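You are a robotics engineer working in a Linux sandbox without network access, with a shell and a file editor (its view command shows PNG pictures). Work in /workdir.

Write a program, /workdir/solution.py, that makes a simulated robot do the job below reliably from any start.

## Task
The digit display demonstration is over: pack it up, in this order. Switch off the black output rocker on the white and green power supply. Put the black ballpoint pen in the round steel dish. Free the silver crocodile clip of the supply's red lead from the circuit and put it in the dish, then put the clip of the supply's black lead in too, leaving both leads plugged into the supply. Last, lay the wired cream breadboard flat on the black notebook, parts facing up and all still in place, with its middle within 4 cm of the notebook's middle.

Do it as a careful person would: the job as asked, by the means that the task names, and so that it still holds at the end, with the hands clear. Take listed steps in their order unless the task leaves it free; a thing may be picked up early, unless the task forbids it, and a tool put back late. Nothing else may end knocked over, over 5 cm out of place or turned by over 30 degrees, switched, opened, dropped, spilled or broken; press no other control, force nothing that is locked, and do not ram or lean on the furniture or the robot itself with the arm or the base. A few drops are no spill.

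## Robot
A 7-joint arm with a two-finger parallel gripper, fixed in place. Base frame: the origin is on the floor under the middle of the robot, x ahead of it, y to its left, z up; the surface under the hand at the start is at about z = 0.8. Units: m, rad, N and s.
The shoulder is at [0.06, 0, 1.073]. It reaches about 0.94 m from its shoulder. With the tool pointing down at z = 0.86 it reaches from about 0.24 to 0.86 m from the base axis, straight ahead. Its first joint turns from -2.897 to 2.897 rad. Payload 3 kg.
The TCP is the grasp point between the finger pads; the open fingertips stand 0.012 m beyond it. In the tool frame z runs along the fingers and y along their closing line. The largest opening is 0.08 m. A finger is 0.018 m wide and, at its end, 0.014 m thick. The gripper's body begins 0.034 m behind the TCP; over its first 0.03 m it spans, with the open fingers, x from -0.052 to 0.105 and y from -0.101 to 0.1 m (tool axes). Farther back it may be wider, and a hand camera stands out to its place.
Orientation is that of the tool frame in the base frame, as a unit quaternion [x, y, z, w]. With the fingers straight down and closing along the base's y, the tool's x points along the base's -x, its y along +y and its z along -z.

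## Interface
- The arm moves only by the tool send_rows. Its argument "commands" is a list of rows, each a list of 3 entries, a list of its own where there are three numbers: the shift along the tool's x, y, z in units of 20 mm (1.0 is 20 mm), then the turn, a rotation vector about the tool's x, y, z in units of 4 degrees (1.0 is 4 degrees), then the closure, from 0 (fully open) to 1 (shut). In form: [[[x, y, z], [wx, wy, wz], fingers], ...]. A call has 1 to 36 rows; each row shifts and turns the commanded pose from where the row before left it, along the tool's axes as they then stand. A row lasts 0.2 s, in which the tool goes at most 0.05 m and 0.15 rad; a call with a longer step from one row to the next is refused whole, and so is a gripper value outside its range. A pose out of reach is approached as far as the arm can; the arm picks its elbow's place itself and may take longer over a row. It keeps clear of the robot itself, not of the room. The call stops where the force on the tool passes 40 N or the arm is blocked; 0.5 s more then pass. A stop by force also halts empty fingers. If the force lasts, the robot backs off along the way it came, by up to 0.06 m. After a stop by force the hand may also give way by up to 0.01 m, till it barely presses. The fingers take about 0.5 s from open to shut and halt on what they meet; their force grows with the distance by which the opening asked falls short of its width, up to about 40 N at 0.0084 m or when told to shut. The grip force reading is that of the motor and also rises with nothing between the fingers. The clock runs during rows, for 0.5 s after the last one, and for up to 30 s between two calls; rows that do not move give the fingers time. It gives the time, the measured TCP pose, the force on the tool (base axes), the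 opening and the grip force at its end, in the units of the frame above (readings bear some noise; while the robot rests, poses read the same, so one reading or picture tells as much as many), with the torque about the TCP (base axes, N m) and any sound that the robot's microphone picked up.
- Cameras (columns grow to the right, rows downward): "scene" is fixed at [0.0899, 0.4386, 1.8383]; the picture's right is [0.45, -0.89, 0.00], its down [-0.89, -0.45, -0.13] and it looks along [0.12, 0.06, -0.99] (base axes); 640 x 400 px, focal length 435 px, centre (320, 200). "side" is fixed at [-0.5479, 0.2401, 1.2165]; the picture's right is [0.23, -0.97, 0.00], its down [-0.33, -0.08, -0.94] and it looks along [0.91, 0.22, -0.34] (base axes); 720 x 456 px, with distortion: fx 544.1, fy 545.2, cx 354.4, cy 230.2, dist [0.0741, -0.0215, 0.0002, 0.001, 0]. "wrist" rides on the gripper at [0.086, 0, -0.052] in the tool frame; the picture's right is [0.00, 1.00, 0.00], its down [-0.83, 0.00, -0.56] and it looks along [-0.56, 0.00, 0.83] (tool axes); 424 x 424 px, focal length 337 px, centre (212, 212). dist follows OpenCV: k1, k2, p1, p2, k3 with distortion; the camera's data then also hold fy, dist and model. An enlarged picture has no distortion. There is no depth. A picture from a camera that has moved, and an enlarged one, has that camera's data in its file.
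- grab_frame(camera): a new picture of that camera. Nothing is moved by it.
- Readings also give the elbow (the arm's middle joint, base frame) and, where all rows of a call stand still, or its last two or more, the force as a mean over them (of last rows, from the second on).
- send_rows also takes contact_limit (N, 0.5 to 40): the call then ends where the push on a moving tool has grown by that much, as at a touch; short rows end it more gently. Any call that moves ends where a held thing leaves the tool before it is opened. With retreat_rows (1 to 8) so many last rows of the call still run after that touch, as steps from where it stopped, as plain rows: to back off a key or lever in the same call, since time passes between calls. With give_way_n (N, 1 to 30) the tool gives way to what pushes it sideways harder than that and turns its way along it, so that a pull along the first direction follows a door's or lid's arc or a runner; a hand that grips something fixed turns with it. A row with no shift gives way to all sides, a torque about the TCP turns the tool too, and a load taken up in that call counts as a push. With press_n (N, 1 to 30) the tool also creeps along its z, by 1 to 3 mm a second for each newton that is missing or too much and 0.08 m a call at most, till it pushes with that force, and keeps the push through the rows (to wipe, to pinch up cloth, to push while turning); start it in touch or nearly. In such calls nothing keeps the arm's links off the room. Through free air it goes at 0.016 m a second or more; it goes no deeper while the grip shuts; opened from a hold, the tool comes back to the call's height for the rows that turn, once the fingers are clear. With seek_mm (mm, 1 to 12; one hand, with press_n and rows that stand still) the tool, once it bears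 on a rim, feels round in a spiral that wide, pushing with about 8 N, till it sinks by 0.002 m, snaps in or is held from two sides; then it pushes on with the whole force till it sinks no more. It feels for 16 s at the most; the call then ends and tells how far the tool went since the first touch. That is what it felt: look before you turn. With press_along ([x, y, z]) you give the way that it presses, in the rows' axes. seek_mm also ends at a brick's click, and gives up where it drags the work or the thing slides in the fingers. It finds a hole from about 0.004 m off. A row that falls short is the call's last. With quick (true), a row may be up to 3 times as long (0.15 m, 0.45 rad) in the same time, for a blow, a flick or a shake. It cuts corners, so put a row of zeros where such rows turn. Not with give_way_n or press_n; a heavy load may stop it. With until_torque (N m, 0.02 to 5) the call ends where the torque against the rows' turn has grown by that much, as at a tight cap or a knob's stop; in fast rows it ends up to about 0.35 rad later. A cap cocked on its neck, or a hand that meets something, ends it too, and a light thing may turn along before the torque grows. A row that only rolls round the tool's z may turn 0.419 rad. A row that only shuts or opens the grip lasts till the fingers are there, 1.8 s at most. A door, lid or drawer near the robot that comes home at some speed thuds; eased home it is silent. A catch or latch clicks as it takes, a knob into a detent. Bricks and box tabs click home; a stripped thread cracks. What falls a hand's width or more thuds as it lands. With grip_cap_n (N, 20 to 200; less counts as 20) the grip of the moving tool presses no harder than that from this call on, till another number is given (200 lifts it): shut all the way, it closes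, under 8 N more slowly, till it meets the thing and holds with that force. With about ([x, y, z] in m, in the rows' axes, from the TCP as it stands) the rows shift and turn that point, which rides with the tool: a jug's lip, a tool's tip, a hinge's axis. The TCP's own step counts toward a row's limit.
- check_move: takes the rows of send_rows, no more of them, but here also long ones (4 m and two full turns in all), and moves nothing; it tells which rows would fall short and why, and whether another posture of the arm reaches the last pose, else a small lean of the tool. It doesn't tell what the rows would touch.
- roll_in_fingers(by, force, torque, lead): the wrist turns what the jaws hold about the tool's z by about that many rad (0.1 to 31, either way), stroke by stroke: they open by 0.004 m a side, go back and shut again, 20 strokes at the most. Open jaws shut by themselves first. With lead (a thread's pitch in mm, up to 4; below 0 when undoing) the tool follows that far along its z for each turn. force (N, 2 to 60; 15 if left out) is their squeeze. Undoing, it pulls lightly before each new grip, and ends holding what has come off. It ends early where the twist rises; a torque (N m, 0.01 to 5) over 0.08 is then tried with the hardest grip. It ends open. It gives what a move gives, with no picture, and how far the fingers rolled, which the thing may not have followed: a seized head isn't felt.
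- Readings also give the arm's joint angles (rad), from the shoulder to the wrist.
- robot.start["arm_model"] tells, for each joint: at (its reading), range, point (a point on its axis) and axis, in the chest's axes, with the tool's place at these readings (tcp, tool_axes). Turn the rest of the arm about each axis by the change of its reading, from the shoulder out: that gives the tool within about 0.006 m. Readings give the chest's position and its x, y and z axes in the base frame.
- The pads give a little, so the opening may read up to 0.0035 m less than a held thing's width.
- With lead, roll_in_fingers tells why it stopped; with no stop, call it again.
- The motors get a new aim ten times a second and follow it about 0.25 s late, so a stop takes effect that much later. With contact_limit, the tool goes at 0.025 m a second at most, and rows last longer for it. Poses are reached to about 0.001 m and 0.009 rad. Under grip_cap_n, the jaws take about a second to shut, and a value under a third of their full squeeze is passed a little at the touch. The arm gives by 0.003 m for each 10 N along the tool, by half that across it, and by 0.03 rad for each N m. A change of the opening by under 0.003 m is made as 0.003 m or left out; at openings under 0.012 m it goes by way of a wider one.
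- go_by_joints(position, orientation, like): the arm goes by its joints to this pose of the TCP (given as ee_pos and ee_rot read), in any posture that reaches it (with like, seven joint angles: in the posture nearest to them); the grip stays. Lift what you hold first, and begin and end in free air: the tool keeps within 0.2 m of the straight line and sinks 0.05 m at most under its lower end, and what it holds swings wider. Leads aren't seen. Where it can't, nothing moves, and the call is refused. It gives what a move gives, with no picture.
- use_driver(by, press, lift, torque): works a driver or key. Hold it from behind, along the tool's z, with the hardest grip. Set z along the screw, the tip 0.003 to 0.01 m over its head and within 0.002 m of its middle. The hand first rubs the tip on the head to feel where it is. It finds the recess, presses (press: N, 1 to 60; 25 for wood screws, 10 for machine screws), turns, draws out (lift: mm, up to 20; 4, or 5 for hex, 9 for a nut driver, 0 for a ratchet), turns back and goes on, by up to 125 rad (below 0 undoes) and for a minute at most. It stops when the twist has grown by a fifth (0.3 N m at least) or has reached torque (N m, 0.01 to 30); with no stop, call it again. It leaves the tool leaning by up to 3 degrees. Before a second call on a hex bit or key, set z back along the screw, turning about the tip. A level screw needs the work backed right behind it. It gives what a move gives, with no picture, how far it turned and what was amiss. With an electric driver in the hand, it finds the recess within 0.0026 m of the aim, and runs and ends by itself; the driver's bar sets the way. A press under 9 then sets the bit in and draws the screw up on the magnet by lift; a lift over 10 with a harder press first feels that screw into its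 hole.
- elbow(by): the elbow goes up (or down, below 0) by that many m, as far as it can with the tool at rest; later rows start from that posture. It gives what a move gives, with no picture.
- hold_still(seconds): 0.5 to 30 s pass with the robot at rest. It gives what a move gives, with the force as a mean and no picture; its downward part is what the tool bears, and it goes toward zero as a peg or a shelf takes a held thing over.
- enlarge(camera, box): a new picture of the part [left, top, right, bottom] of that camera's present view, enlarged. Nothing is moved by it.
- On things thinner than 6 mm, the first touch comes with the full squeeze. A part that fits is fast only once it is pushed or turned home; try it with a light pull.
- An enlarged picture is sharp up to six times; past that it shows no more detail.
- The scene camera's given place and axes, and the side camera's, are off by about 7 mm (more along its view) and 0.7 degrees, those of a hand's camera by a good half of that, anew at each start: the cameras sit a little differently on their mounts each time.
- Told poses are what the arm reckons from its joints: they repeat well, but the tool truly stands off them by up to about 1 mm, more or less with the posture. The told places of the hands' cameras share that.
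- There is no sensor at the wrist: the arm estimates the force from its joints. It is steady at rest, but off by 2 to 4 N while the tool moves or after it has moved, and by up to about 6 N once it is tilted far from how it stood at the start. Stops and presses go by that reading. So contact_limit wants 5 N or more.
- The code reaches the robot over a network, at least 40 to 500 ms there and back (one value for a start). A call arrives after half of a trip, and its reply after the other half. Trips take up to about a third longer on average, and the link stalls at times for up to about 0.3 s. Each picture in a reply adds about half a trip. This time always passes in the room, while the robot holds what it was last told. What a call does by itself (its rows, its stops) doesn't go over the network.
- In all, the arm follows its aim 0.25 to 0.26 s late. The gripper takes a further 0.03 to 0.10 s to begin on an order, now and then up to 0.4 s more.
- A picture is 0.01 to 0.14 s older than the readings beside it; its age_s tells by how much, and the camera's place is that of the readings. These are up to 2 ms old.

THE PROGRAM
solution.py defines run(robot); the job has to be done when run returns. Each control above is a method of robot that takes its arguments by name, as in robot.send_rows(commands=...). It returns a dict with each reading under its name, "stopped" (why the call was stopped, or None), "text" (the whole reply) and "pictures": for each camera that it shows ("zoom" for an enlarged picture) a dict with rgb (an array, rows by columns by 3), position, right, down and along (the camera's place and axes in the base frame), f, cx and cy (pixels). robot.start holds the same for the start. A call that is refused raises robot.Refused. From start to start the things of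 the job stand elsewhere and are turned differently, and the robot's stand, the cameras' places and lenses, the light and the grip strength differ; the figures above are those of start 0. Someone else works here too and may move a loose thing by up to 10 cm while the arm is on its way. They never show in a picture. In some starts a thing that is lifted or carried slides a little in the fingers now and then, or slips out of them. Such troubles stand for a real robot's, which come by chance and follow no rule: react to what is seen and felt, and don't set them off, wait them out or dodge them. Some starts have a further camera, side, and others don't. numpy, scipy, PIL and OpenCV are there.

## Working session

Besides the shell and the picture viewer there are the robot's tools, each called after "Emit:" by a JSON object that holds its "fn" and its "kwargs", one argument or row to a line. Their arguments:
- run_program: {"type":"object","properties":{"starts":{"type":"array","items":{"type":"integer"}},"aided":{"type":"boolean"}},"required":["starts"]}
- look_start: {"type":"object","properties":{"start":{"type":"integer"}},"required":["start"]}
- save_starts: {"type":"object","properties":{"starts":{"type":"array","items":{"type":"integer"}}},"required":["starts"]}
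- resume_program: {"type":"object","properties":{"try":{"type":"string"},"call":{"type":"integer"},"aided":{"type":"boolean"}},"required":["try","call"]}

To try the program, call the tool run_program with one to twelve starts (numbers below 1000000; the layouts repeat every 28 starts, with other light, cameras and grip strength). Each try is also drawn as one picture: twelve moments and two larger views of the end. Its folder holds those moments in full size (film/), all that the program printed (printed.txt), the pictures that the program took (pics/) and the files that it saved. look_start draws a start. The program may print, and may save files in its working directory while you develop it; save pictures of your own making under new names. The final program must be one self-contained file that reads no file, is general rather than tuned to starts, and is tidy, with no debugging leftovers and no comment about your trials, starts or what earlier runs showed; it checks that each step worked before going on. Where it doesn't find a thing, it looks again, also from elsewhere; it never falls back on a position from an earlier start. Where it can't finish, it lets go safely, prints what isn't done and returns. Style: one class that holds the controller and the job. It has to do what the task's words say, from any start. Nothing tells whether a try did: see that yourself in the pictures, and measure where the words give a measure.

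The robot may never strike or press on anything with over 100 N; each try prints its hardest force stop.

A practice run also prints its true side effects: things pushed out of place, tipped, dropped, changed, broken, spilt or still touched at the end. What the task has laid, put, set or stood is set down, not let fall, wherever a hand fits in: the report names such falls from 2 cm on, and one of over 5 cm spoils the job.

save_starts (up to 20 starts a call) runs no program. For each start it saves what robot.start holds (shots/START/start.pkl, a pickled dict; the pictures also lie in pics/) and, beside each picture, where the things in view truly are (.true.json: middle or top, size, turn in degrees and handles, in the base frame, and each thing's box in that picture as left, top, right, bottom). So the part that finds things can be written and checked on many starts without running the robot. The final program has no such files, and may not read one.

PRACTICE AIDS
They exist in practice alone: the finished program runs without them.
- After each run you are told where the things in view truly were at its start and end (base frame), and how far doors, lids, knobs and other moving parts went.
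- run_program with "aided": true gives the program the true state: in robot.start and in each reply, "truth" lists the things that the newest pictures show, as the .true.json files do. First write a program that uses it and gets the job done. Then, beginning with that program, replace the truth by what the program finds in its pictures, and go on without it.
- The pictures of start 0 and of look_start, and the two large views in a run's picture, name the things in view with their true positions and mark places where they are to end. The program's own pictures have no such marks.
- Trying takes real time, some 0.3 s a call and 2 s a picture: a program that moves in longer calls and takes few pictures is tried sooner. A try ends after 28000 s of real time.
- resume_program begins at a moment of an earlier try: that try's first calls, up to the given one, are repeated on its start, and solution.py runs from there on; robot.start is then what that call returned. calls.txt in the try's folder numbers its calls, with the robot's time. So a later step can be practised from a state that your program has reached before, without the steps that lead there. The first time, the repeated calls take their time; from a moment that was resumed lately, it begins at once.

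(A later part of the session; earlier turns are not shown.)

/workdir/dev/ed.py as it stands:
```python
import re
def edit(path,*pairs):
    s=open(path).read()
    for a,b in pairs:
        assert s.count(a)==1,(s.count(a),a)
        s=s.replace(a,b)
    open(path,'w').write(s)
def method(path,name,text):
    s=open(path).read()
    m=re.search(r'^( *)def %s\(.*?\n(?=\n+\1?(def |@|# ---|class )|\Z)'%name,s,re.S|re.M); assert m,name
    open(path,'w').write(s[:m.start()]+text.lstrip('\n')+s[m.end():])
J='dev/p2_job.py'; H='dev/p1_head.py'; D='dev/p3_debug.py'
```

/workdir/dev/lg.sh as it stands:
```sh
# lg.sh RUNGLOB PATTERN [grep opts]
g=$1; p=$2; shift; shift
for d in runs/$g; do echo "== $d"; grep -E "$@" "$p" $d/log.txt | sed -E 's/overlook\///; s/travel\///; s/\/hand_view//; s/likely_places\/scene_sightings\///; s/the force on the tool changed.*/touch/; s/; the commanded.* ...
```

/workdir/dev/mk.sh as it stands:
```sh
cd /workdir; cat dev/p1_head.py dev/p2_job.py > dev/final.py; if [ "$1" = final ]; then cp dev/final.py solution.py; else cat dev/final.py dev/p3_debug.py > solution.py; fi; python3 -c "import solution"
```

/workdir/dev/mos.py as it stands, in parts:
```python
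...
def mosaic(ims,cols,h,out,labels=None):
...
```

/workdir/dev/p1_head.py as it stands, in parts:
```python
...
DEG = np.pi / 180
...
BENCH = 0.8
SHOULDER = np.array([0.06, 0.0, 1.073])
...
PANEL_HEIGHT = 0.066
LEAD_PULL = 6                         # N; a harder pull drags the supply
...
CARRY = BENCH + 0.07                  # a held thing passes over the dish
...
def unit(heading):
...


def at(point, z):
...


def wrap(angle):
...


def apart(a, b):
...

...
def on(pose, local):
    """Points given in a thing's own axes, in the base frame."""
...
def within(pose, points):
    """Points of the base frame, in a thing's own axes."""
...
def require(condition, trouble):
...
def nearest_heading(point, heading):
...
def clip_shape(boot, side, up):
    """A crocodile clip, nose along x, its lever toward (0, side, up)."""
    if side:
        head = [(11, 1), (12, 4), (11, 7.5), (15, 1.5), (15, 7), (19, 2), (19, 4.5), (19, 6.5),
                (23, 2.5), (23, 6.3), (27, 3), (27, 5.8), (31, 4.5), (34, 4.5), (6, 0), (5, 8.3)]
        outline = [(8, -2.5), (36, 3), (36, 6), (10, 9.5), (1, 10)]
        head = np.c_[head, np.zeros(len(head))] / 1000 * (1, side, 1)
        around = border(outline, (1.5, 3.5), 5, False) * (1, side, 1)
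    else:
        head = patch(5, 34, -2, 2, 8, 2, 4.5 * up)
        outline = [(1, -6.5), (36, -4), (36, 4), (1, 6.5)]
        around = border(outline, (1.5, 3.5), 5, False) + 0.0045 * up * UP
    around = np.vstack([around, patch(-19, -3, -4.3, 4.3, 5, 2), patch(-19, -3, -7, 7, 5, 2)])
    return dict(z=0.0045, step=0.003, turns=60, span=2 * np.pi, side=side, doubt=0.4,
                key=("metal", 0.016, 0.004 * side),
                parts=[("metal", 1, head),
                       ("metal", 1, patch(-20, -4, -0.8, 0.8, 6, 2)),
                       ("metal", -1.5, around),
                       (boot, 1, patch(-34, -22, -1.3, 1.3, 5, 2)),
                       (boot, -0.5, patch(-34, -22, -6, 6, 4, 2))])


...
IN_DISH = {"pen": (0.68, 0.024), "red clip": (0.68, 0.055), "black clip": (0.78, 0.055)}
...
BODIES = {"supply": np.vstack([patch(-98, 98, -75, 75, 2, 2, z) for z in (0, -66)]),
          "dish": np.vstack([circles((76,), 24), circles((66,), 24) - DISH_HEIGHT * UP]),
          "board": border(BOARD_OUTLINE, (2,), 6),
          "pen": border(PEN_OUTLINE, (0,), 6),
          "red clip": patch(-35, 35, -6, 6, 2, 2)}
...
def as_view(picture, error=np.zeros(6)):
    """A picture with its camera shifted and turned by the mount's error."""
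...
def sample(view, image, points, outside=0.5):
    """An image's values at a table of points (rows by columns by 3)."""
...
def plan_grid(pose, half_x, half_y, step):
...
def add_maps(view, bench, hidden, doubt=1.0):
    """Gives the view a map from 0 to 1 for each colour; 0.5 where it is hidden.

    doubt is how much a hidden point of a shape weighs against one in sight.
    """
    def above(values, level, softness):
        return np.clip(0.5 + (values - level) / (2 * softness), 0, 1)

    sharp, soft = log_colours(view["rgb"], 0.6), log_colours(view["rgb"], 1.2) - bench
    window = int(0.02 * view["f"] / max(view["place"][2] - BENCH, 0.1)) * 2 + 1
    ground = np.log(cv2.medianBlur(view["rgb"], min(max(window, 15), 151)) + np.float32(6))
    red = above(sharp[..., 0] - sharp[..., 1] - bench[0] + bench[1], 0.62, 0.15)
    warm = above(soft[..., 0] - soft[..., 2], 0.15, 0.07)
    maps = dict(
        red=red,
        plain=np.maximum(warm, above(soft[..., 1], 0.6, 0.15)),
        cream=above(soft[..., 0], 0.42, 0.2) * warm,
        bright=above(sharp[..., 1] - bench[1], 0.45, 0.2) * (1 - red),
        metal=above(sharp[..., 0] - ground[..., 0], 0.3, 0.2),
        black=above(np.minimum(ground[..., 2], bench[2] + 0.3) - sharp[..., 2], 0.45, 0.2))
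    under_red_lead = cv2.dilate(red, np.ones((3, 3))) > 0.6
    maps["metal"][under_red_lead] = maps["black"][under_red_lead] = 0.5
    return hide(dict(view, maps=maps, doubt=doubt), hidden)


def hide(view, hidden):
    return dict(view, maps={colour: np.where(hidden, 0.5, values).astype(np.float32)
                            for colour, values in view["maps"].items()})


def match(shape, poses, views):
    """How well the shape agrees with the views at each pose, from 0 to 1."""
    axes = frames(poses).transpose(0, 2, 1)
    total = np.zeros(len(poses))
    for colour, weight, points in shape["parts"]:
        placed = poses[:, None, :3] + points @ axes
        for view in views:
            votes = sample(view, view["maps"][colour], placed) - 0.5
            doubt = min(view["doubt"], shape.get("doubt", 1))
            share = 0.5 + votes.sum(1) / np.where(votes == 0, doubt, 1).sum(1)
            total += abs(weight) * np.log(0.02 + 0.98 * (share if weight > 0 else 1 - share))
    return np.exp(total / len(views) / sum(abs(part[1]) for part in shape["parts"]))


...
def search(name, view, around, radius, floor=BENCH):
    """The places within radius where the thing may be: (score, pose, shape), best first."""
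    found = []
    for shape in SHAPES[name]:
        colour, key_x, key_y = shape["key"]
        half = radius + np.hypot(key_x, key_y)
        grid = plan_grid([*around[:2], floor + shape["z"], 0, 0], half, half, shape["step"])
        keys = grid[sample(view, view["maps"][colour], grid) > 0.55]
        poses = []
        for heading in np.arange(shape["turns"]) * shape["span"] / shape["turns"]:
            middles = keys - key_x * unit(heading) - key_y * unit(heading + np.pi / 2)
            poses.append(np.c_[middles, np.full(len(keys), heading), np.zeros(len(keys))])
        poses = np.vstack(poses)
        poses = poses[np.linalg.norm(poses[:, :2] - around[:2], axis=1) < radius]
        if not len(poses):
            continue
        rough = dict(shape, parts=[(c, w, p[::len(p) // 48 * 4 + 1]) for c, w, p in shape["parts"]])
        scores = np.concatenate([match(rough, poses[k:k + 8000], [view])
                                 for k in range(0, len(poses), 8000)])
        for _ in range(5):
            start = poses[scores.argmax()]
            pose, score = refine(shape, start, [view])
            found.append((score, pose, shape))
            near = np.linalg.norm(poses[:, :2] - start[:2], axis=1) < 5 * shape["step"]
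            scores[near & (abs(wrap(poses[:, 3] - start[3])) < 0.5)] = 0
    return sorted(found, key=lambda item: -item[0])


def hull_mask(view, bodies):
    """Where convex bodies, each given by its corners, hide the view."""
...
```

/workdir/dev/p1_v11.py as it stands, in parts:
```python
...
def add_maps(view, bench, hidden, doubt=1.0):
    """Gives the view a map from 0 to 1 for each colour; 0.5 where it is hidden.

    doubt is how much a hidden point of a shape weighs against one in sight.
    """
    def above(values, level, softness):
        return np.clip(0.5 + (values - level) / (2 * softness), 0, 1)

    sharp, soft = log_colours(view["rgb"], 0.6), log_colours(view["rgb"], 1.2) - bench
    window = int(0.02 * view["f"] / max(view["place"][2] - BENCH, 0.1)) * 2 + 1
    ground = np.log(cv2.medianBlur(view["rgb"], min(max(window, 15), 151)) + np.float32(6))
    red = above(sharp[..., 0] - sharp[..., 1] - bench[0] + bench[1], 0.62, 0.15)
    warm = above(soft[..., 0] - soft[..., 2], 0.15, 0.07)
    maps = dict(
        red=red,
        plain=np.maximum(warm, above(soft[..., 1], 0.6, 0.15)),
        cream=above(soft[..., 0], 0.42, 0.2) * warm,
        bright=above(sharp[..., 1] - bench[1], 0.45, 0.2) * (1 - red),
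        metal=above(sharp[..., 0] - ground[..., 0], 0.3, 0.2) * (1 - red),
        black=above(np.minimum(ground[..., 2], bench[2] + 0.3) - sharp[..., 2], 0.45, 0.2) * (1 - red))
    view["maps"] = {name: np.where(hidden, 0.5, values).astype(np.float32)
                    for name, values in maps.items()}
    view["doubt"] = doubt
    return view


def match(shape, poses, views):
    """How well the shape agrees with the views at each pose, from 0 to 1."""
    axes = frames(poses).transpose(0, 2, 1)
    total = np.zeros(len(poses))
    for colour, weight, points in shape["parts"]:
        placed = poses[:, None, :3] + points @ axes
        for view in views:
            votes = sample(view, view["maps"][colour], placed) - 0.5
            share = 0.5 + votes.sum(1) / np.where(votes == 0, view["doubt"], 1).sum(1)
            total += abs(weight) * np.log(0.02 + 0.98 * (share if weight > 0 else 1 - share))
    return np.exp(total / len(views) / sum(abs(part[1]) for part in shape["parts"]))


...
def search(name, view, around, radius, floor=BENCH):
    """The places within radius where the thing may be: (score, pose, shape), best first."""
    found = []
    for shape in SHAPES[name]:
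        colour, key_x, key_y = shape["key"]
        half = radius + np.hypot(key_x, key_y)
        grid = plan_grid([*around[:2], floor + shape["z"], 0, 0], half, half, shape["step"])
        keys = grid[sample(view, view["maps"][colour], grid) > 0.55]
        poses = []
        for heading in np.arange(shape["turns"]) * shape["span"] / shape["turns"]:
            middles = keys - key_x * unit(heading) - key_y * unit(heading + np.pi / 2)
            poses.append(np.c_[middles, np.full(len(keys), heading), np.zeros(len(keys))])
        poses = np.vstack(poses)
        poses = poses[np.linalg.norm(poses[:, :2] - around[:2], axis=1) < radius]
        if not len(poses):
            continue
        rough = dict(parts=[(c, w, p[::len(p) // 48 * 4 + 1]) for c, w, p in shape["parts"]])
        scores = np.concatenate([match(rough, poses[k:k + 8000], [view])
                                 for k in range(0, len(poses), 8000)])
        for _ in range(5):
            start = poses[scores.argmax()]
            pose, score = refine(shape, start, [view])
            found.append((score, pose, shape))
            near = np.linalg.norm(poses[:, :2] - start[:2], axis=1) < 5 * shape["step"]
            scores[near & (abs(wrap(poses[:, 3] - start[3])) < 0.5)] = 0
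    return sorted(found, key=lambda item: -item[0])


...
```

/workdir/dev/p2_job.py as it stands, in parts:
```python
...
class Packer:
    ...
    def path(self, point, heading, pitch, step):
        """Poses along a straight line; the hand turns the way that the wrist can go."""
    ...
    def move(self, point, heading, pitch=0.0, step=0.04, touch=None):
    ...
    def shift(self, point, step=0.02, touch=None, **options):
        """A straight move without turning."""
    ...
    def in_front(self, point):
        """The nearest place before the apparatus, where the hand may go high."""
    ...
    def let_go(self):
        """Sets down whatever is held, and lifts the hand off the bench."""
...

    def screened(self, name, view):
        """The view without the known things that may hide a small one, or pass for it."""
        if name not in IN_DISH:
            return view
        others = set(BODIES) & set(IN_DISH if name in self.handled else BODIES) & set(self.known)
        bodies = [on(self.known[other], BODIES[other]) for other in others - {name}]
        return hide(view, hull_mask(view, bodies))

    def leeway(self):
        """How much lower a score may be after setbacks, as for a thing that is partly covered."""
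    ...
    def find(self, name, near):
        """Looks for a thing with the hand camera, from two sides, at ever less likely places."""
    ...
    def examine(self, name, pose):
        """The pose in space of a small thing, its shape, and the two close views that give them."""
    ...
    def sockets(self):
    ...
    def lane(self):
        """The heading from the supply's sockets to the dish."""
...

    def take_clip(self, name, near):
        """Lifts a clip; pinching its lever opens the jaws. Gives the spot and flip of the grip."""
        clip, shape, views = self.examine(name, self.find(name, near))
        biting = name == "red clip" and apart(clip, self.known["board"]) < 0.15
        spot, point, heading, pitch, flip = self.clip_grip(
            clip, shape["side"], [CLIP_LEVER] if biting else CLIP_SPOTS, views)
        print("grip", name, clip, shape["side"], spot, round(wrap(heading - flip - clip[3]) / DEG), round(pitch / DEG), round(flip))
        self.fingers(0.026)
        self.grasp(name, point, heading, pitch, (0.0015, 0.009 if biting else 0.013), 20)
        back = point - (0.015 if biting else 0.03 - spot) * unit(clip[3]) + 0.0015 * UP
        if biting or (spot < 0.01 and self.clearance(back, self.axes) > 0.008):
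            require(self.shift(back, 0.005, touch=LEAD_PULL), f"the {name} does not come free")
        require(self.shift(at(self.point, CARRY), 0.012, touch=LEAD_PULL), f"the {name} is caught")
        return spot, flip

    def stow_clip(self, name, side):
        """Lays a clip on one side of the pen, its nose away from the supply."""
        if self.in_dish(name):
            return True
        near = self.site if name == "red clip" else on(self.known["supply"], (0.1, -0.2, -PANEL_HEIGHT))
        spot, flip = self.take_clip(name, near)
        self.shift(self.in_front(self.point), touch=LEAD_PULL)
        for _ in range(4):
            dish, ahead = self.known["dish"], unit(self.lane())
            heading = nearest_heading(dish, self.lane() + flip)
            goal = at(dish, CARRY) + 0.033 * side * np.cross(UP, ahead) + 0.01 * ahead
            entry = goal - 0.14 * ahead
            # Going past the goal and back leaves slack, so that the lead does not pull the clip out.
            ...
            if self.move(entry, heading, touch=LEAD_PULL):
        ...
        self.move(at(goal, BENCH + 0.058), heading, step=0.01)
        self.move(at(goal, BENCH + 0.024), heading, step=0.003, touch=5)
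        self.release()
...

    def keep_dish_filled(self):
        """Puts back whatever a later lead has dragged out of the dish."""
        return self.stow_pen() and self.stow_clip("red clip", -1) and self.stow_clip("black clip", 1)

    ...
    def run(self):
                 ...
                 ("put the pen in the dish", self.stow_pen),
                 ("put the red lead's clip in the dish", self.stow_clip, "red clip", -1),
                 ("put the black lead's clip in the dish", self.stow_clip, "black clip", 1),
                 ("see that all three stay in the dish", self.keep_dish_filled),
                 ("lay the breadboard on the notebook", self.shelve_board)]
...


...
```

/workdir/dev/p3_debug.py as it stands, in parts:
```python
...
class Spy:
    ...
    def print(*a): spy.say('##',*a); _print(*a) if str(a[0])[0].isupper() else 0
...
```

Emit:
{"fn": "run_program", "kwargs": {
  "starts": [103,108],
  "aided": true
}}

```text
start 103: the program ran to its end; ended at 416 s after 249 calls; force stops 0; side effects: none; picture: runs/012_start103/film.png
truly, at the start (base frame, m): supply output switch middle [0.09, 0.794, 0.87], turned to 10.0 degrees (shut -10.0, open 10.0); ballpoint pen middle [0.384, 0.608, 0.811], turned -77.0 degrees; steel parts dish middle [0.236, 0.395, 0.821], turned -92.0 degrees; red lead alligator clip middle [0.327, 0.588, 0.803], turned -14.0 degrees; black lead alligator clip middle [0.342, 0.511, 0.804], turned 104.0 degrees; wired breadboard middle [0.385, 0.698, 0.804], turned 0.0 degrees; notebook middle [0.634, 0.366, 0.806], turned 8.0 degrees
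truly, at the end (base frame, m): supply output switch middle [0.09, 0.794, 0.87], turned to -10.0 degrees (shut -10.0, open 10.0); ballpoint pen middle [0.242, 0.401, 0.828], turned -77.0 degrees; steel parts dish middle [0.241, 0.401, 0.821], turned -102.0 degrees; red lead alligator clip middle [0.303, 0.424, 0.802], turned -126.0 degrees; black lead alligator clip middle [0.262, 0.418, 0.819], turned 29.0 degrees; wired breadboard middle [0.639, 0.368, 0.817], turned -78.0 degrees; notebook middle [0.634, 0.366, 0.806], turned 8.0 degrees; bit eight jumper middle [0.637, 0.37, 0.83], turned -78.0 degrees; bit four jumper middle [0.638, 0.374, 0.829], turned -78.0 degrees; segment e resistor middle [0.652, 0.399, 0.828], turned -78.0 degrees; segment d resistor middle [0.648, 0.395, 0.827], turned -78.0 degrees; bit two jumper middle [0.638, 0.374, 0.826], turned -78.0 degrees; segment c resistor middle [0.653, 0.394, 0.826], turned -78.0 degrees; tall unused rail jumper middle [0.637, 0.344, 0.826], turned -78.0 degrees; segment e jumper middle [0.678, 0.373, 0.828], turned -78.0 degrees; bit one jumper middle [0.638, 0.365, 0.823], turned -78.0 degrees
truly, parts that move: supply output switch turns from -10 (shut) to 10 (open) degrees: 10 at the start, -10 to 10 on the way, -10 at the end; red lead clip jaw turns from 0 (shut) to 21 (open) degrees: -0 at the start, -2.2 to 12.6 on the way, -2.2 at the end; pen click button slides from 0 (shut) to 6 (open) mm: -0 at the start, -0 to -0 on the way, -0 at the end; supply mains switch turns from -10 (shut) to 10 (open) degrees: 10 at the start, 10 to 10 on the way, 10 at the end; voltage selector turns from 0 (shut) to 160 (open) degrees: 80 at the start, 80 to 80 on the way, 80 at the end; current limit selector turns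 from 0 (shut) to 120 (open) degrees: 80 at the start, 80 to 80 on the way, 80 at the end; bench lamp head turns from 0 (shut) to 45 (open) degrees: -0 at the start, -0 to -0 on the way, -0 at the end; bench lamp switch turns from -10 (shut) to 10 (open) degrees: 10 at the start, 10 to 10 on the way, 10 at the end
Trying again: the lead of the black clip is caught
Trying again: the black clip does not come free
Trying again: the red clip has moved
All packed up.

start 108: the program ran to its end; ended at 316 s after 203 calls; force stops 1, the hardest at 40 N; side effects: none; picture: runs/012_start108/film.png
truly, at the start (base frame, m): supply output switch middle [0.14, 0.794, 0.87], turned to 10.0 degrees (shut -10.0, open 10.0); ballpoint pen middle [0.434, 0.608, 0.811], turned -77.0 degrees; steel parts dish middle [0.159, 0.375, 0.821], turned -26.0 degrees; red lead alligator clip middle [0.377, 0.588, 0.803], turned -14.0 degrees; black lead alligator clip middle [0.176, 0.525, 0.804], turned 2.0 degrees; wired breadboard middle [0.435, 0.698, 0.804], turned 0.0 degrees; notebook middle [0.674, 0.386, 0.806], turned -95.0 degrees
truly, at the end (base frame, m): supply output switch middle [0.14, 0.794, 0.87], turned to -10.0 degrees (shut -10.0, open 10.0); ballpoint pen middle [0.161, 0.371, 0.829], turned -77.0 degrees; steel parts dish middle [0.159, 0.375, 0.821], turned -26.0 degrees; red lead alligator clip middle [0.136, 0.353, 0.818], turned -146.0 degrees; black lead alligator clip middle [0.194, 0.387, 0.821], turned -158.0 degrees; wired breadboard middle [0.675, 0.386, 0.817], turned -5.0 degrees; notebook middle [0.674, 0.386, 0.806], turned -95.0 degrees; bit eight jumper middle [0.673, 0.385, 0.83], turned -5.0 degrees; bit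 four jumper middle [0.669, 0.387, 0.829], turned -5.0 degrees; segment e resistor middle [0.649, 0.408, 0.828], turned -5.0 degrees; segment d resistor middle [0.652, 0.402, 0.827], turned -5.0 degrees; bit two jumper middle [0.669, 0.386, 0.826], turned -5.0 degrees; segment c resistor middle [0.655, 0.406, 0.826], turned -5.0 degrees; tall unused rail jumper middle [0.698, 0.377, 0.826], turned -5.0 degrees; segment e jumper middle [0.682, 0.425, 0.828], turned -5.0 degrees; bit one jumper middle [0.678, 0.384, 0.823], turned -5.0 degrees
truly, parts that move: supply output switch turns from -10 (shut) to 10 (open) degrees: 10 at the start, -10 to 10 on the way, -10 at the end; red lead clip jaw turns from 0 (shut) to 21 (open) degrees: 0 at the start, -2.2 to 12 on the way, -2.2 at the end; pen click button slides from 0 (shut) to 6 (open) mm: -0 at the start, -0 to -0 on the way, -0 at the end; black lead clip jaw turns from 0 (shut) to 21 (open) degrees: -2.2 at the start, -2.2 to 6.5 on the way, -2.2 at the end; supply mains switch turns from -10 (shut) to 10 (open) degrees: 10 at the start, 10 to 10 on the way, 10 at the end; voltage selector turns from 0 (shut) to 160 (open) degrees: 80 at the start, 80 to 80 on the way, 80 at the end; current limit selector turns from 0 (shut) to 120 (open) degrees: 80 at the start, 80 to 80 on the way, 80 at the end; bench lamp head turns from 0 (shut) to 45 (open) degrees: -0 at the start, -0 to -0 on the way, -0 at the end
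Trying again: the lead of the black clip is caught
All packed up.
```

```bash
cd /workdir && sh dev/lg.sh '012_start103' '.' | awk '/examined black/{f=1} f' | grep -vE 'find/move|find PIC|search dish|scene_view|examine/' | head -95; sh dev/lg.sh '012_start108' '40 N|passed|limit' -B6 -A6 | head -40
```

```text
 examined black clip [ 0.1448 0.4311 0.8007 3.328 -0.0283] 0.85 err [-0.6 1. -1.3]
## grip black clip [ 0.1448 0.4311 0.8007 3.328 -0.0283] 0 0.003 -15 0 3
108 stow_clip/take_clip/fingers [0.1427 0.4286 0.8818] h63 F [-0.3 -0.2 -0.6] w 0.0255 
109 stow_clip/take_clip/grasp/move [0.1412 0.4296 0.8823] h-4 F [ 0.1 -0.2 -0.1] w 0.0255 
110 stow_clip/take_clip/grasp/move [0.1424 0.4309 0.8334] h-4 F [0.9 0.7 0.6] w 0.0255 
111 stow_clip/take_clip/grasp/move [0.1424 0.4298 0.8129] h-4 F [0.2 0.5 0.2] w 0.0255 
112 stow_clip/take_clip/grasp/fingers [0.1422 0.4299 0.8131] h-4 F [-0.3 0.9 0.4] w 0.0063 
 TRUE ballpoint pen [0.238, 0.394, 0.829] -> [0.247, 0.391, 0.837] -62.0 156
 TRUE steel parts dish [0.236, 0.395, 0.821] -> [0.243, 0.393, 0.831] -95.0 15
 TRUE red clip [0.215, 0.377, 0.82] -> [0.218, 0.375, 0.834] -130.0 34
 TRUE black clip [0.144, 0.43, 0.802] -> [0.143, 0.431, 0.86] 176.0 90
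113 stow_clip/take_clip/shift [0.1414 0.4301 0.8706] h-4 F [-1. 2.3 -1.9] w 0.0063 
114 stow_clip/shift [0.1413 0.4303 0.8704] h-4 F [-1.2 2. -2. ] w 0.0063 
 TRUE ballpoint pen [0.247, 0.391, 0.837] -> [0.242, 0.401, 0.828] -77.0 149
 TRUE steel parts dish [0.243, 0.393, 0.831] -> [0.241, 0.401, 0.821] -102.0 0
 TRUE red clip [0.218, 0.375, 0.834] -> [0.231, 0.463, 0.843] -8.0 119
 TRUE black clip [0.143, 0.431, 0.86] -> [0.202, 0.525, 0.859] -62.0 90
115 stow_clip/move [0.2036 0.5219 0.8693] h119 F [ 0. -0.1 1.3] w 0.0063 
 TRUE red clip [0.231, 0.463, 0.843] -> [0.27, 0.416, 0.83] -35.0 102
 TRUE black clip [0.202, 0.525, 0.859] -> [0.236, 0.462, 0.859] -62.0 90
116 stow_clip/move [0.2377 0.4594 0.8697] h118 F [-1.8 2. -0.8] w 0.0063 stopped in row 3: touch
 TRUE red clip [0.27, 0.416, 0.83] -> [0.246, 0.468, 0.844] -31.0 100
 TRUE black clip [0.236, 0.462, 0.859] -> [0.201, 0.525, 0.86] -65.0 89
117 stow_clip/shift [0.2029 0.5225 0.8706] h119 F [-0.2 0.2 -0.9] w 0.0063 
## Trying again: the lead of the black clip is caught
 TRUE red clip [0.246, 0.468, 0.844] -> [0.276, 0.494, 0.802] 25.0 100
 TRUE black clip [0.201, 0.525, 0.86] -> [0.201, 0.525, 0.803] -66.0 89
118 let_go/shift [0.2027 0.5229 0.814 ] h119 F [-0.9 0.9 0.6] w 0.0063 
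 TRUE black clip [0.201, 0.525, 0.803] -> [0.211, 0.503, 0.802] 12.0 106
119 let_go/release/fingers [0.2027 0.5228 0.8139] h119 F [-0.6 0.6 -0.7] w 0.026 
120 let_go/release/shift [0.2031 0.5225 0.8814] h119 F [ 0.1 -0.7 -1.5] w 0.0262 
121 stow_clip/in_dish/find/fingers [0.2032 0.5225 0.8813] h119 F [ 0.1 -0.7 -1.4] w 0.0798 
124 stow_clip/in_dish/move [0.2419 0.3973 0.9605] h89 F [-0.4 1.2 -1.1] w 0.0798 
125 stow_clip/in_dish PIC wrist 37
 search black clip [0.7, 0.7, 0.7, 0.7] [0.2799 0.3461 0.8225 0.4712]
126 stow_clip/in_dish/move [0.2418 0.3971 0.9601] h158 F [-0.5 -0.2 -0.4] w 0.0798 
127 stow_clip/in_dish PIC wrist 38
 search black clip [0.8, 0.75, 0.74, 0.72] [0.2417 0.4775 0.8225 5.9952]
128 stow_clip/in_dish/move [0.2419 0.397 0.96 ] h21 F [ 0.5 0. -0.3] w 0.0798 
129 stow_clip/in_dish PIC wrist 39
 search black clip [0.75, 0.73, 0.73, 0.73] [0.2489 0.3713 0.8225 4.7972]
 search black clip [0.82, 0.81, 0.81, 0.81] [0.2764 0.4915 0.8045 5.7523]
 search black clip [0.81, 0.8, 0.8, 0.78] [0.2714 0.4895 0.8185 5.7994]
 search black clip [0.79, 0.79, 0.79, 0.78] [0.2612 0.4875 0.8325 5.6748]
 search black clip [0.78, 0.76, 0.76, 0.74] [0.257 0.4843 0.8445 5.6591]
 search black clip [0.84, 0.82, 0.81, 0.81] [0.278 0.4913 0.8045 5.7365]
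 search black clip [0.83, 0.81, 0.8, 0.8] [0.2758 0.4869 0.8185 5.7334]
 search black clip [0.81, 0.8, 0.79, 0.78] [0.2771 0.4811 0.8325 5.7271]
 search black clip [0.79, 0.78, 0.77, 0.76] [0.2766 0.4769 0.8445 5.7146]
 search black clip [0.87, 0.87, 0.87, 0.87] [0.2808 0.4915 0.8045 5.792]
 search black clip [0.87, 0.86, 0.86, 0.86] [0.2884 0.4899 0.8185 5.7795]
 search black clip [0.84, 0.81, 0.79, 0.78] [0.2973 0.4876 0.8325 5.7732]
 search black clip [0.82, 0.81, 0.81, 0.8] [0.269 0.4724 0.8445 5.1313]
 search black clip [0.85, 0.85, 0.85, 0.84] [0.2766 0.493 0.8045 5.6119]
 search black clip [0.84, 0.84, 0.83, 0.83] [0.2819 0.5013 0.8185 5.6653]
 search black clip [0.8, 0.79, 0.78, 0.78] [0.2885 0.5066 0.8325 5.6611]
 search black clip [0.76, 0.73, 0.72, 0.7] [0.2916 0.5145 0.8445 5.6831]
 examined black clip [0.2777 0.4925 0.8028 5.7397 0.1121] 0.86 err [62.1 25.5 -7.2]
## grip black clip [0.2777 0.4925 0.8028 5.7397 0.1121] 0 -0.026 -30 0 3
138 stow_clip/take_clip/fingers [0.2792 0.491 0.8818] h-105 F [-0.9 0. -0.4] w 0.0262 
139 stow_clip/take_clip/grasp/move [0.2555 0.506 0.8817] h119 F [-0.8 0.2 -0.3] w 0.0262 
140 stow_clip/take_clip/grasp/move [0.2561 0.5062 0.8339] h119 F [-1.2 0.4 0.1] w 0.0262 
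 TRUE black clip [0.211, 0.503, 0.803] -> [0.204, 0.498, 0.804] 26.0 174
141 stow_clip/take_clip/grasp/move [0.2549 0.5054 0.8147] h119 F [-1.3 -0.6 4.4] w 0.0265 
 TRUE red clip [0.276, 0.495, 0.802] -> [0.267, 0.483, 0.802] -5.0 99
 TRUE black clip [0.204, 0.498, 0.804] -> [0.208, 0.5, 0.804] 20.0 168
142 stow_clip/take_clip/grasp/fingers [0.2545 0.5057 0.8147] h119 F [-1.9 -1.3 4.8] w 0.0055 
 TRUE red clip [0.267, 0.483, 0.802] -> [0.259, 0.49, 0.803] -5.0 99
 TRUE black clip [0.208, 0.5, 0.804] -> [0.199, 0.506, 0.804] 18.0 166
143 stow_clip/take_clip/shift [0.2464 0.5126 0.8153] h119 F [0.9 1.2 0.8] w 0.0055 stopped in row 4: touch
## Trying again: the black clip does not come free
144 let_go/shift [0.2463 0.5123 0.8151] h119 F [2. 2.3 2.6] w 0.0055 
 TRUE black clip [0.199, 0.506, 0.804] -> [0.193, 0.504, 0.804] 18.0 160
145 let_go/release/fingers [0.2464 0.5124 0.8156] h119 F [ 1.3 0.7 -0.7] w 0.0255 
146 let_go/release/shift [0.2457 0.5112 0.8789] h119 F [-1. 0.1 -2. ] w 0.0255 
147 stow_clip/in_dish/find/fingers [0.2458 0.5113 0.8788] h119 F [-0.8 -0.1 -2. ] w 0.0795 
150 stow_clip/in_dish/move [0.2423 0.3977 0.9596] h89 F [-0.1 0.7 -0.5] w 0.0795 
151 stow_clip/in_dish PIC wrist 45
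 search black clip [0.74, 0.71, 0.7, 0.69] [0.2574 0.364 0.8225 5.0423]
152 stow_clip/in_dish/move [0.2411 0.3981 0.9599] h158 F [-0.6 -0.8 0.8] w 0.0795 
153 stow_clip/in_dish PIC wrist 46
 search black clip [0.73, 0.73, 0.71, 0.71] [0.2565 0.4769 0.8225 5.8674]
154 stow_clip/in_dish/move [0.2414 0.3976 0.9597] h20 F [ 0.9 1.5 -0.6] w 0.0795 
155 stow_clip/in_dish PIC wrist 47
 search black clip [0.73, 0.73, 0.72, 0.72] [0.2484 0.3725 0.8225 4.8098]
 search black clip [0.82, 0.79, 0.79, 0.77] [0.1948 0.4992 0.8045 4.9187]
 search black clip [0.83, 0.75, 0.75, 0.74] [0.1985 0.4939 0.8185 4.9218]
 search black clip [0.78, 0.75, 0.73, 0.73] [0.2029 0.4882 0.8325 4.948]
 search black clip [0.79, 0.76, 0.75, 0.69] [0.2068 0.4817 0.8445 4.9574]
 search black clip [0.85, 0.81, 0.79, 0.79] [0.1958 0.4963 0.8045 4.9354]
 search black clip [0.78, 0.78, 0.77, 0.75] [0.1988 0.4849 0.8185 5.0758]
 search black clip [0.79, 0.78, 0.74, 0.73] [0.1986 0.4809 0.8325 5.0852]
 search black clip [0.73, 0.7, 0.7, 0.69] [0.2645 0.4637 0.8445 5.7564]
 search black clip [0.81, 0.81, 0.8, 0.79] [0.1886 0.4599 0.8045 3.5929]
 search black clip [0.82, 0.81, 0.79, 0.78] [0.2154 0.4672 0.8185 4.9093]
== runs/012_start108
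82 stow_clip/dish_stayed/shift [0.1342 0.3309 0.8702] h102 F [0.1 1.5 1.9] w 0.0059 
83 stow_clip/dish_stayed PIC wrist 26
 search dish [0.88, 0.88, 0.68, 0.63] [0.1584 0.3744 0.842 0.]
 TRUE red clip [0.134, 0.337, 0.86] -> [0.128, 0.366, 0.847] -160.0 0
84 stow_clip/move [0.1285 0.3596 0.8573] h102 F [-0.2 0.8 0.6] w 0.0059 
 TRUE red clip [0.128, 0.366, 0.847] -> [0.129, 0.365, 0.817] -160.0 0
85 stow_clip/move [0.129 0.3591 0.8273] h102 F [-0.1 -1.1 4.8] w 0.0059 stopped in row 12: the force on the tool passed its limit at 40 N (the reading
 TRUE red clip [0.129, 0.365, 0.817] -> [0.134, 0.361, 0.819] -157.0 15
86 stow_clip/release/fingers [0.129 0.3591 0.8273] h102 F [1.1 1. 1.6] w 0.0178 
87 stow_clip/release/shift [0.1278 0.3586 0.8816] h102 F [ 1.6 0.2 -0.2] w 0.0178 
88 stow_clip/in_dish/find/fingers [0.1279 0.3587 0.8816] h102 F [ 1.5 0.2 -0.1] w 0.0798 
89 stow_clip/in_dish/find/move [0.1592 0.376 0.9605] h90 F [1.9 1. 1.4] w 0.0798 
90 stow_clip/in_dish/find PIC wrist 27
```

```bash
cd /workdir && cat > dev/v_lay.py <<'E'
from t_dish import *
ims=[];L=[];done=set()
for d in sorted(glob.glob('shots/*'),key=lambda s:int(s[6:])):
    k=int(d[6:])%28
    if k in done: continue
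    done.add(k)
    s=pickle.load(open(d+'/start.pkl','rb')); T={t['name']:t for f in glob.glob(d+'/pics/*.true.json') for t in json.load(open(f))['things']}
    b=T['wired breadboard']; B=np.array([*b['centre'],b['yaw']*DEG,0]); v=as_view(s['pictures']['scene'])
    c=np.r_[on(B,(-.25,-.12,0)),B[3:]]; g=plan_grid(c,.42,.34,.003)
    im=sample(v,v['rgb'],g,0)[...,::-1]; im=(255*(im/255.)**.6).astype('u1')
    def px(p): l=within(c,p); return (int((l[0]+.42)/.003),int((.34-l[1])/.003))
    cv2.circle(im:=im.copy(),px(T['black lead alligator clip']['centre']),12,(0,255,0),1)
    ims.append(im); L.append(k)
    print(k,*[n[:4]+str(within(B,p)[:2].round(2).tolist()) for n,p in(('robot',SHOULDER),('dish',T['steel parts dish']['centre']),('black',T['black lead alligator clip']['centre']))],round(wrap((T['black lead alligator clip']['yaw']+90)*DEG-B[3])/DEG),end=' | ' if len(done)%2 else '\n')
mosaic(ims,7,227,'/tmp/m.png',L)
E
python3 dev/v_lay.py
```

```text
0 robo[0.06, -0.66] dish[-0.31, -0.34] blac[-0.31, -0.01] 125 | 1 robo[-0.29, -0.65] dish[-0.17, -0.29] blac[-0.38, -0.11] 111
2 robo[-0.29, -0.71] dish[-0.22, -0.34] blac[-0.4, -0.05] 49 | 3 robo[-0.32, -0.7] dish[-0.39, -0.33] blac[-0.18, -0.11] 123
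4 robo[-0.24, -0.66] dish[-0.27, -0.3] blac[-0.35, -0.03] -11 | 5 robo[-0.28, -0.75] dish[-0.19, -0.35] blac[-0.24, -0.09] -142
6 robo[-0.38, -0.75] dish[-0.39, -0.3] blac[-0.17, -0.08] 101 | 7 robo[-0.38, -0.7] dish[-0.15, -0.3] blac[-0.31, -0.02] 27
8 robo[-0.42, -0.7] dish[-0.28, -0.27] blac[-0.33, -0.02] 89 | 9 robo[-0.28, -0.7] dish[-0.25, -0.35] blac[-0.26, 0.03] -28
10 robo[-0.29, -0.7] dish[-0.34, -0.27] blac[-0.35, -0.01] 69 | 11 robo[-0.29, -0.59] dish[-0.11, -0.31] blac[-0.19, -0.09] -54
12 robo[-0.29, -0.7] dish[-0.38, -0.3] blac[-0.26, -0.06] -148 | 13 robo[-0.38, -0.7] dish[-0.23, -0.36] blac[-0.15, -0.11] 10
14 robo[-0.32, -0.75] dish[-0.29, -0.34] blac[-0.35, -0.03] -130 | 15 robo[-0.32, -0.8] dish[-0.35, -0.31] blac[-0.26, 0.0] 17
16 robo[-0.32, -0.75] dish[-0.33, -0.3] blac[-0.14, -0.14] 94 | 17 robo[-0.28, -0.75] dish[-0.34, -0.3] blac[-0.29, -0.03] -66
18 robo[-0.38, -0.7] dish[-0.28, -0.35] blac[-0.24, -0.03] 174 | 19 robo[-0.32, -0.7] dish[-0.15, -0.3] blac[-0.04, -0.19] -166
20 robo[-0.32, -0.8] dish[-0.07, -0.32] blac[-0.31, -0.04] 84 | 21 robo[-0.28, -0.7] dish[-0.08, -0.28] blac[-0.17, 0.0] -79
22 robo[-0.32, -0.7] dish[-0.28, -0.33] blac[-0.3, -0.14] 84 | 23 robo[-0.28, -0.7] dish[-0.32, -0.27] blac[-0.34, -0.04] -110
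24 robo[-0.38, -0.7] dish[-0.28, -0.32] blac[-0.26, -0.17] 92 | 25 robo[-0.29, -0.76] dish[-0.38, -0.31] blac[-0.16, -0.11] -13
26 robo[-0.29, -0.76] dish[-0.31, -0.3] blac[-0.36, 0.02] -42 | 27 robo[-0.22, -0.7] dish[-0.22, -0.35] blac[-0.23, -0.04] 2
```

View /tmp/m.png

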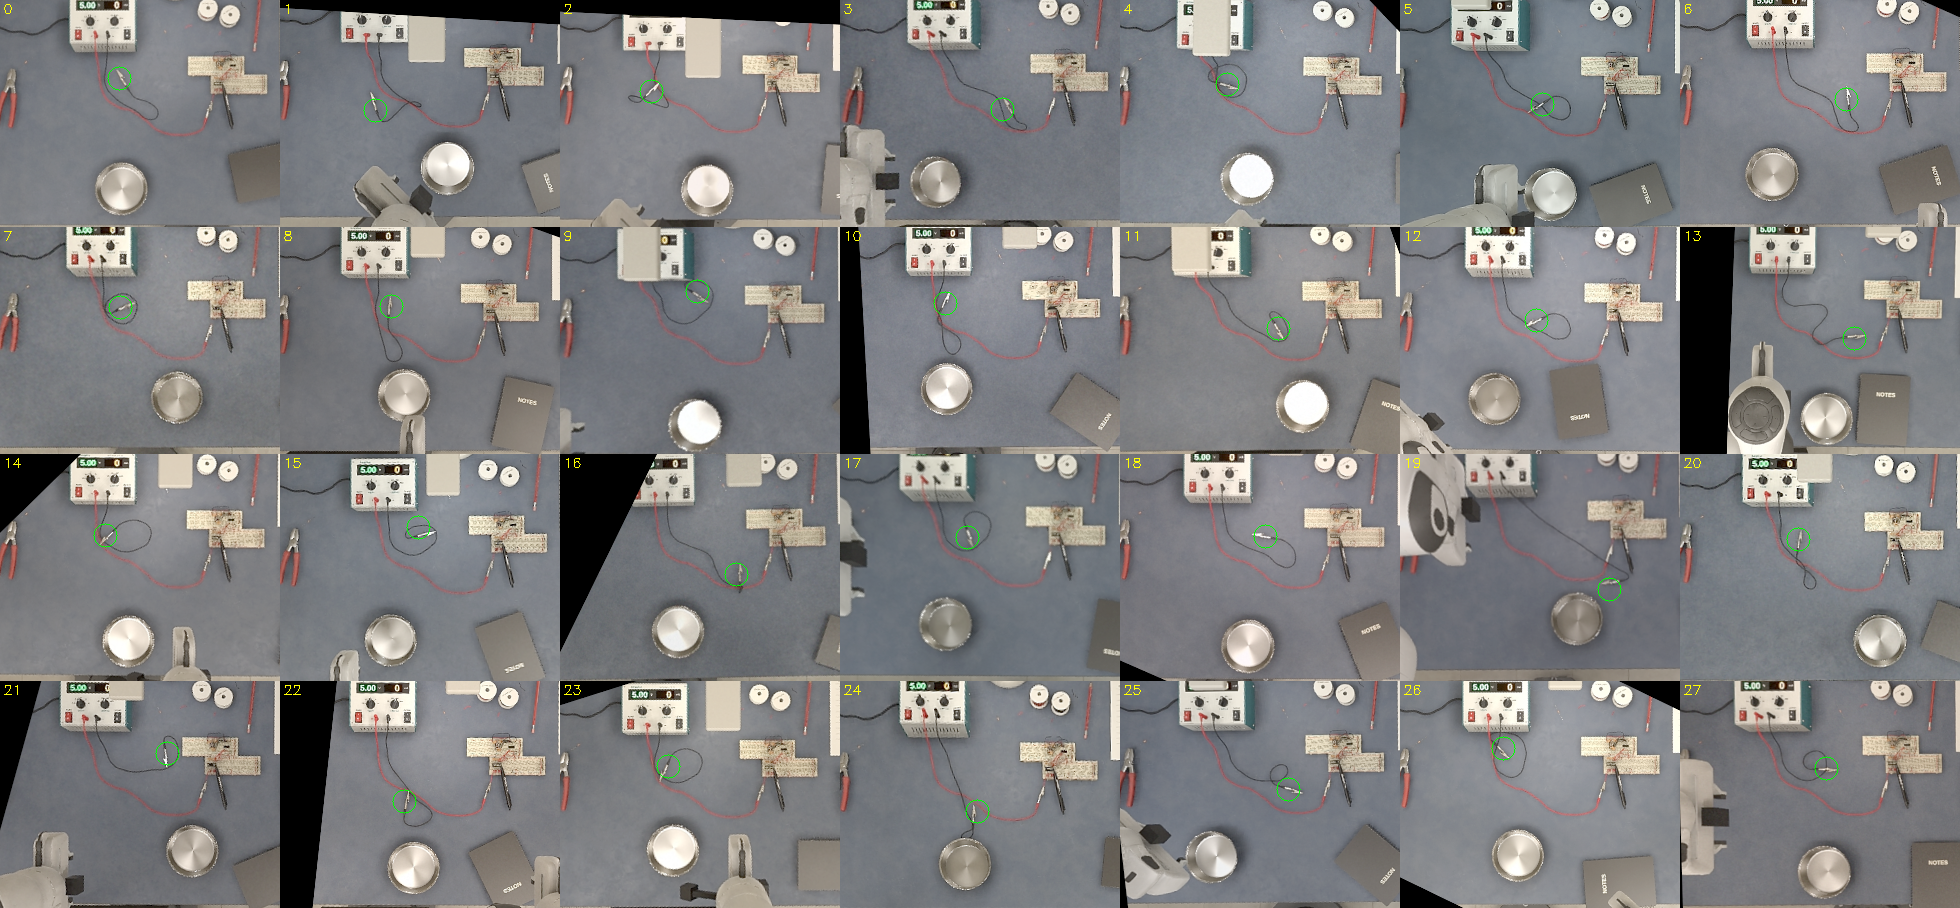

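```bash
cd /workdir && python3 - <<'E'
import sys; sys.path.insert(0,'dev')
from ed import *
edit(H,(' side=side, doubt=0.4,',' side=side,'),
('''    under_red_lead = cv2.dilate(red, np.ones((3, 3))) > 0.6
    maps["metal"][under_red_lead] = maps["black"][under_red_lead] = 0.5
    return hide(dict(view, maps=maps, doubt=doubt), hidden)


def hide(view, hidden):
    return dict(view, maps={colour: np.where(hidden, 0.5, values).astype(np.float32)
                            for colour, values in view["maps"].items()})
''','''    view["maps"] = {colour: np.where(hidden, 0.5, values).astype(np.float32)
                    for colour, values in maps.items()}
    view["doubt"] = doubt
    return view
'''),
('''ground[..., 0], 0.3, 0.2),''','''ground[..., 0], 0.3, 0.2) * (1 - red),'''),
('''sharp[..., 2], 0.45, 0.2))''','''sharp[..., 2], 0.45, 0.2) * (1 - red))'''),
('''            doubt = min(view["doubt"], shape.get("doubt", 1))
            share = 0.5 + votes.sum(1) / np.where(votes == 0, doubt, 1).sum(1)
''','''            share = 0.5 + votes.sum(1) / np.where(votes == 0, view["doubt"], 1).sum(1)
'''),
('rough = dict(shape, parts=','rough = dict(parts='))
method(J,'screened','''
    def screened(self, name, view):
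        """The view without the glints of other known things, which might pass for a clip."""
        if name.endswith("clip"):
            others = set(IN_DISH if name in self.handled else BODIES) & set(BODIES) & set(self.known)
            bodies = [on(self.known[other], BODIES[other]) for other in others - {name}]
            view["maps"]["metal"][hull_mask(view, bodies)] = 0
        return view
''')
edit(J,('''        require(self.shift(at(self.point, CARRY), 0.012, touch=LEAD_PULL), f"the {name} is caught")
''','''        require(self.shift(at(self.point, CARRY), 0.012, touch=LEAD_PULL), f"the {name} is caught")
        self.shift(self.in_front(self.point), touch=LEAD_PULL)
'''),
('''    def take_clip(self, name, near):''','''    def take_clip(self, name):'''),
('''        clip, shape, views = self.examine(name, self.find(name, near))
''','''        near = self.site if name == "red clip" else on(self.known["supply"], (0.1, -0.2, -PANEL_HEIGHT))
        clip, shape, views = self.examine(name, self.find(name, near))
'''),
('''        near = self.site if name == "red clip" else on(self.known["supply"], (0.1, -0.2, -PANEL_HEIGHT))
        spot, flip = self.take_clip(name, near)
        self.shift(self.in_front(self.point), touch=LEAD_PULL)
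''','''        spot, flip = self.take_clip(name)
'''),
('''    def stow_clip(self''','''    def lay_aside(self):
        """Lays the black lead out to the far side, so that the red one cannot wind round it."""
        _, flip = self.take_clip("black clip")
        front = self.known["supply"][3] - np.pi / 2
        way = front + min(wrap(self.lane() - front), 0) - 24 * DEG
        goal = at(self.sockets(), CARRY) + 0.45 * unit(way)
        heading = nearest_heading(goal, way + flip)
        for short in (0.2, 0.0):
            self.move(goal - short * unit(way), heading, touch=LEAD_PULL)
            require(apart(self.point, goal) < short + 0.08, "the black lead is caught")
        self.shift(at(self.point - 0.015 * unit(way), BENCH + 0.03), 0.01)
        self.let_go()
        return True

    def stow_clip(self'''),
('''BENCH + 0.024), heading, step=0.003, touch=5)''','''BENCH + 0.029), heading, step=0.002, touch=5)'''),
('''self.stow_clip("red clip", -1) and self.stow_clip("black clip", 1)''','''self.stow_clip("red clip", 1) and self.stow_clip("black clip", -1)'''),
('''                 ("put the red lead's clip in the dish", self.stow_clip, "red clip", -1),
                 ("put the black lead's clip in the dish", self.stow_clip, "black clip", 1),
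''','''                 ("clear the black lead off the red one", self.lay_aside),
                 ("put the red lead's clip in the dish", self.stow_clip, "red clip", 1),
                 ("put the black lead's clip in the dish", self.stow_clip, "black clip", -1),
'''))
E
sh dev/mk.sh
```

```text
(no output)
```

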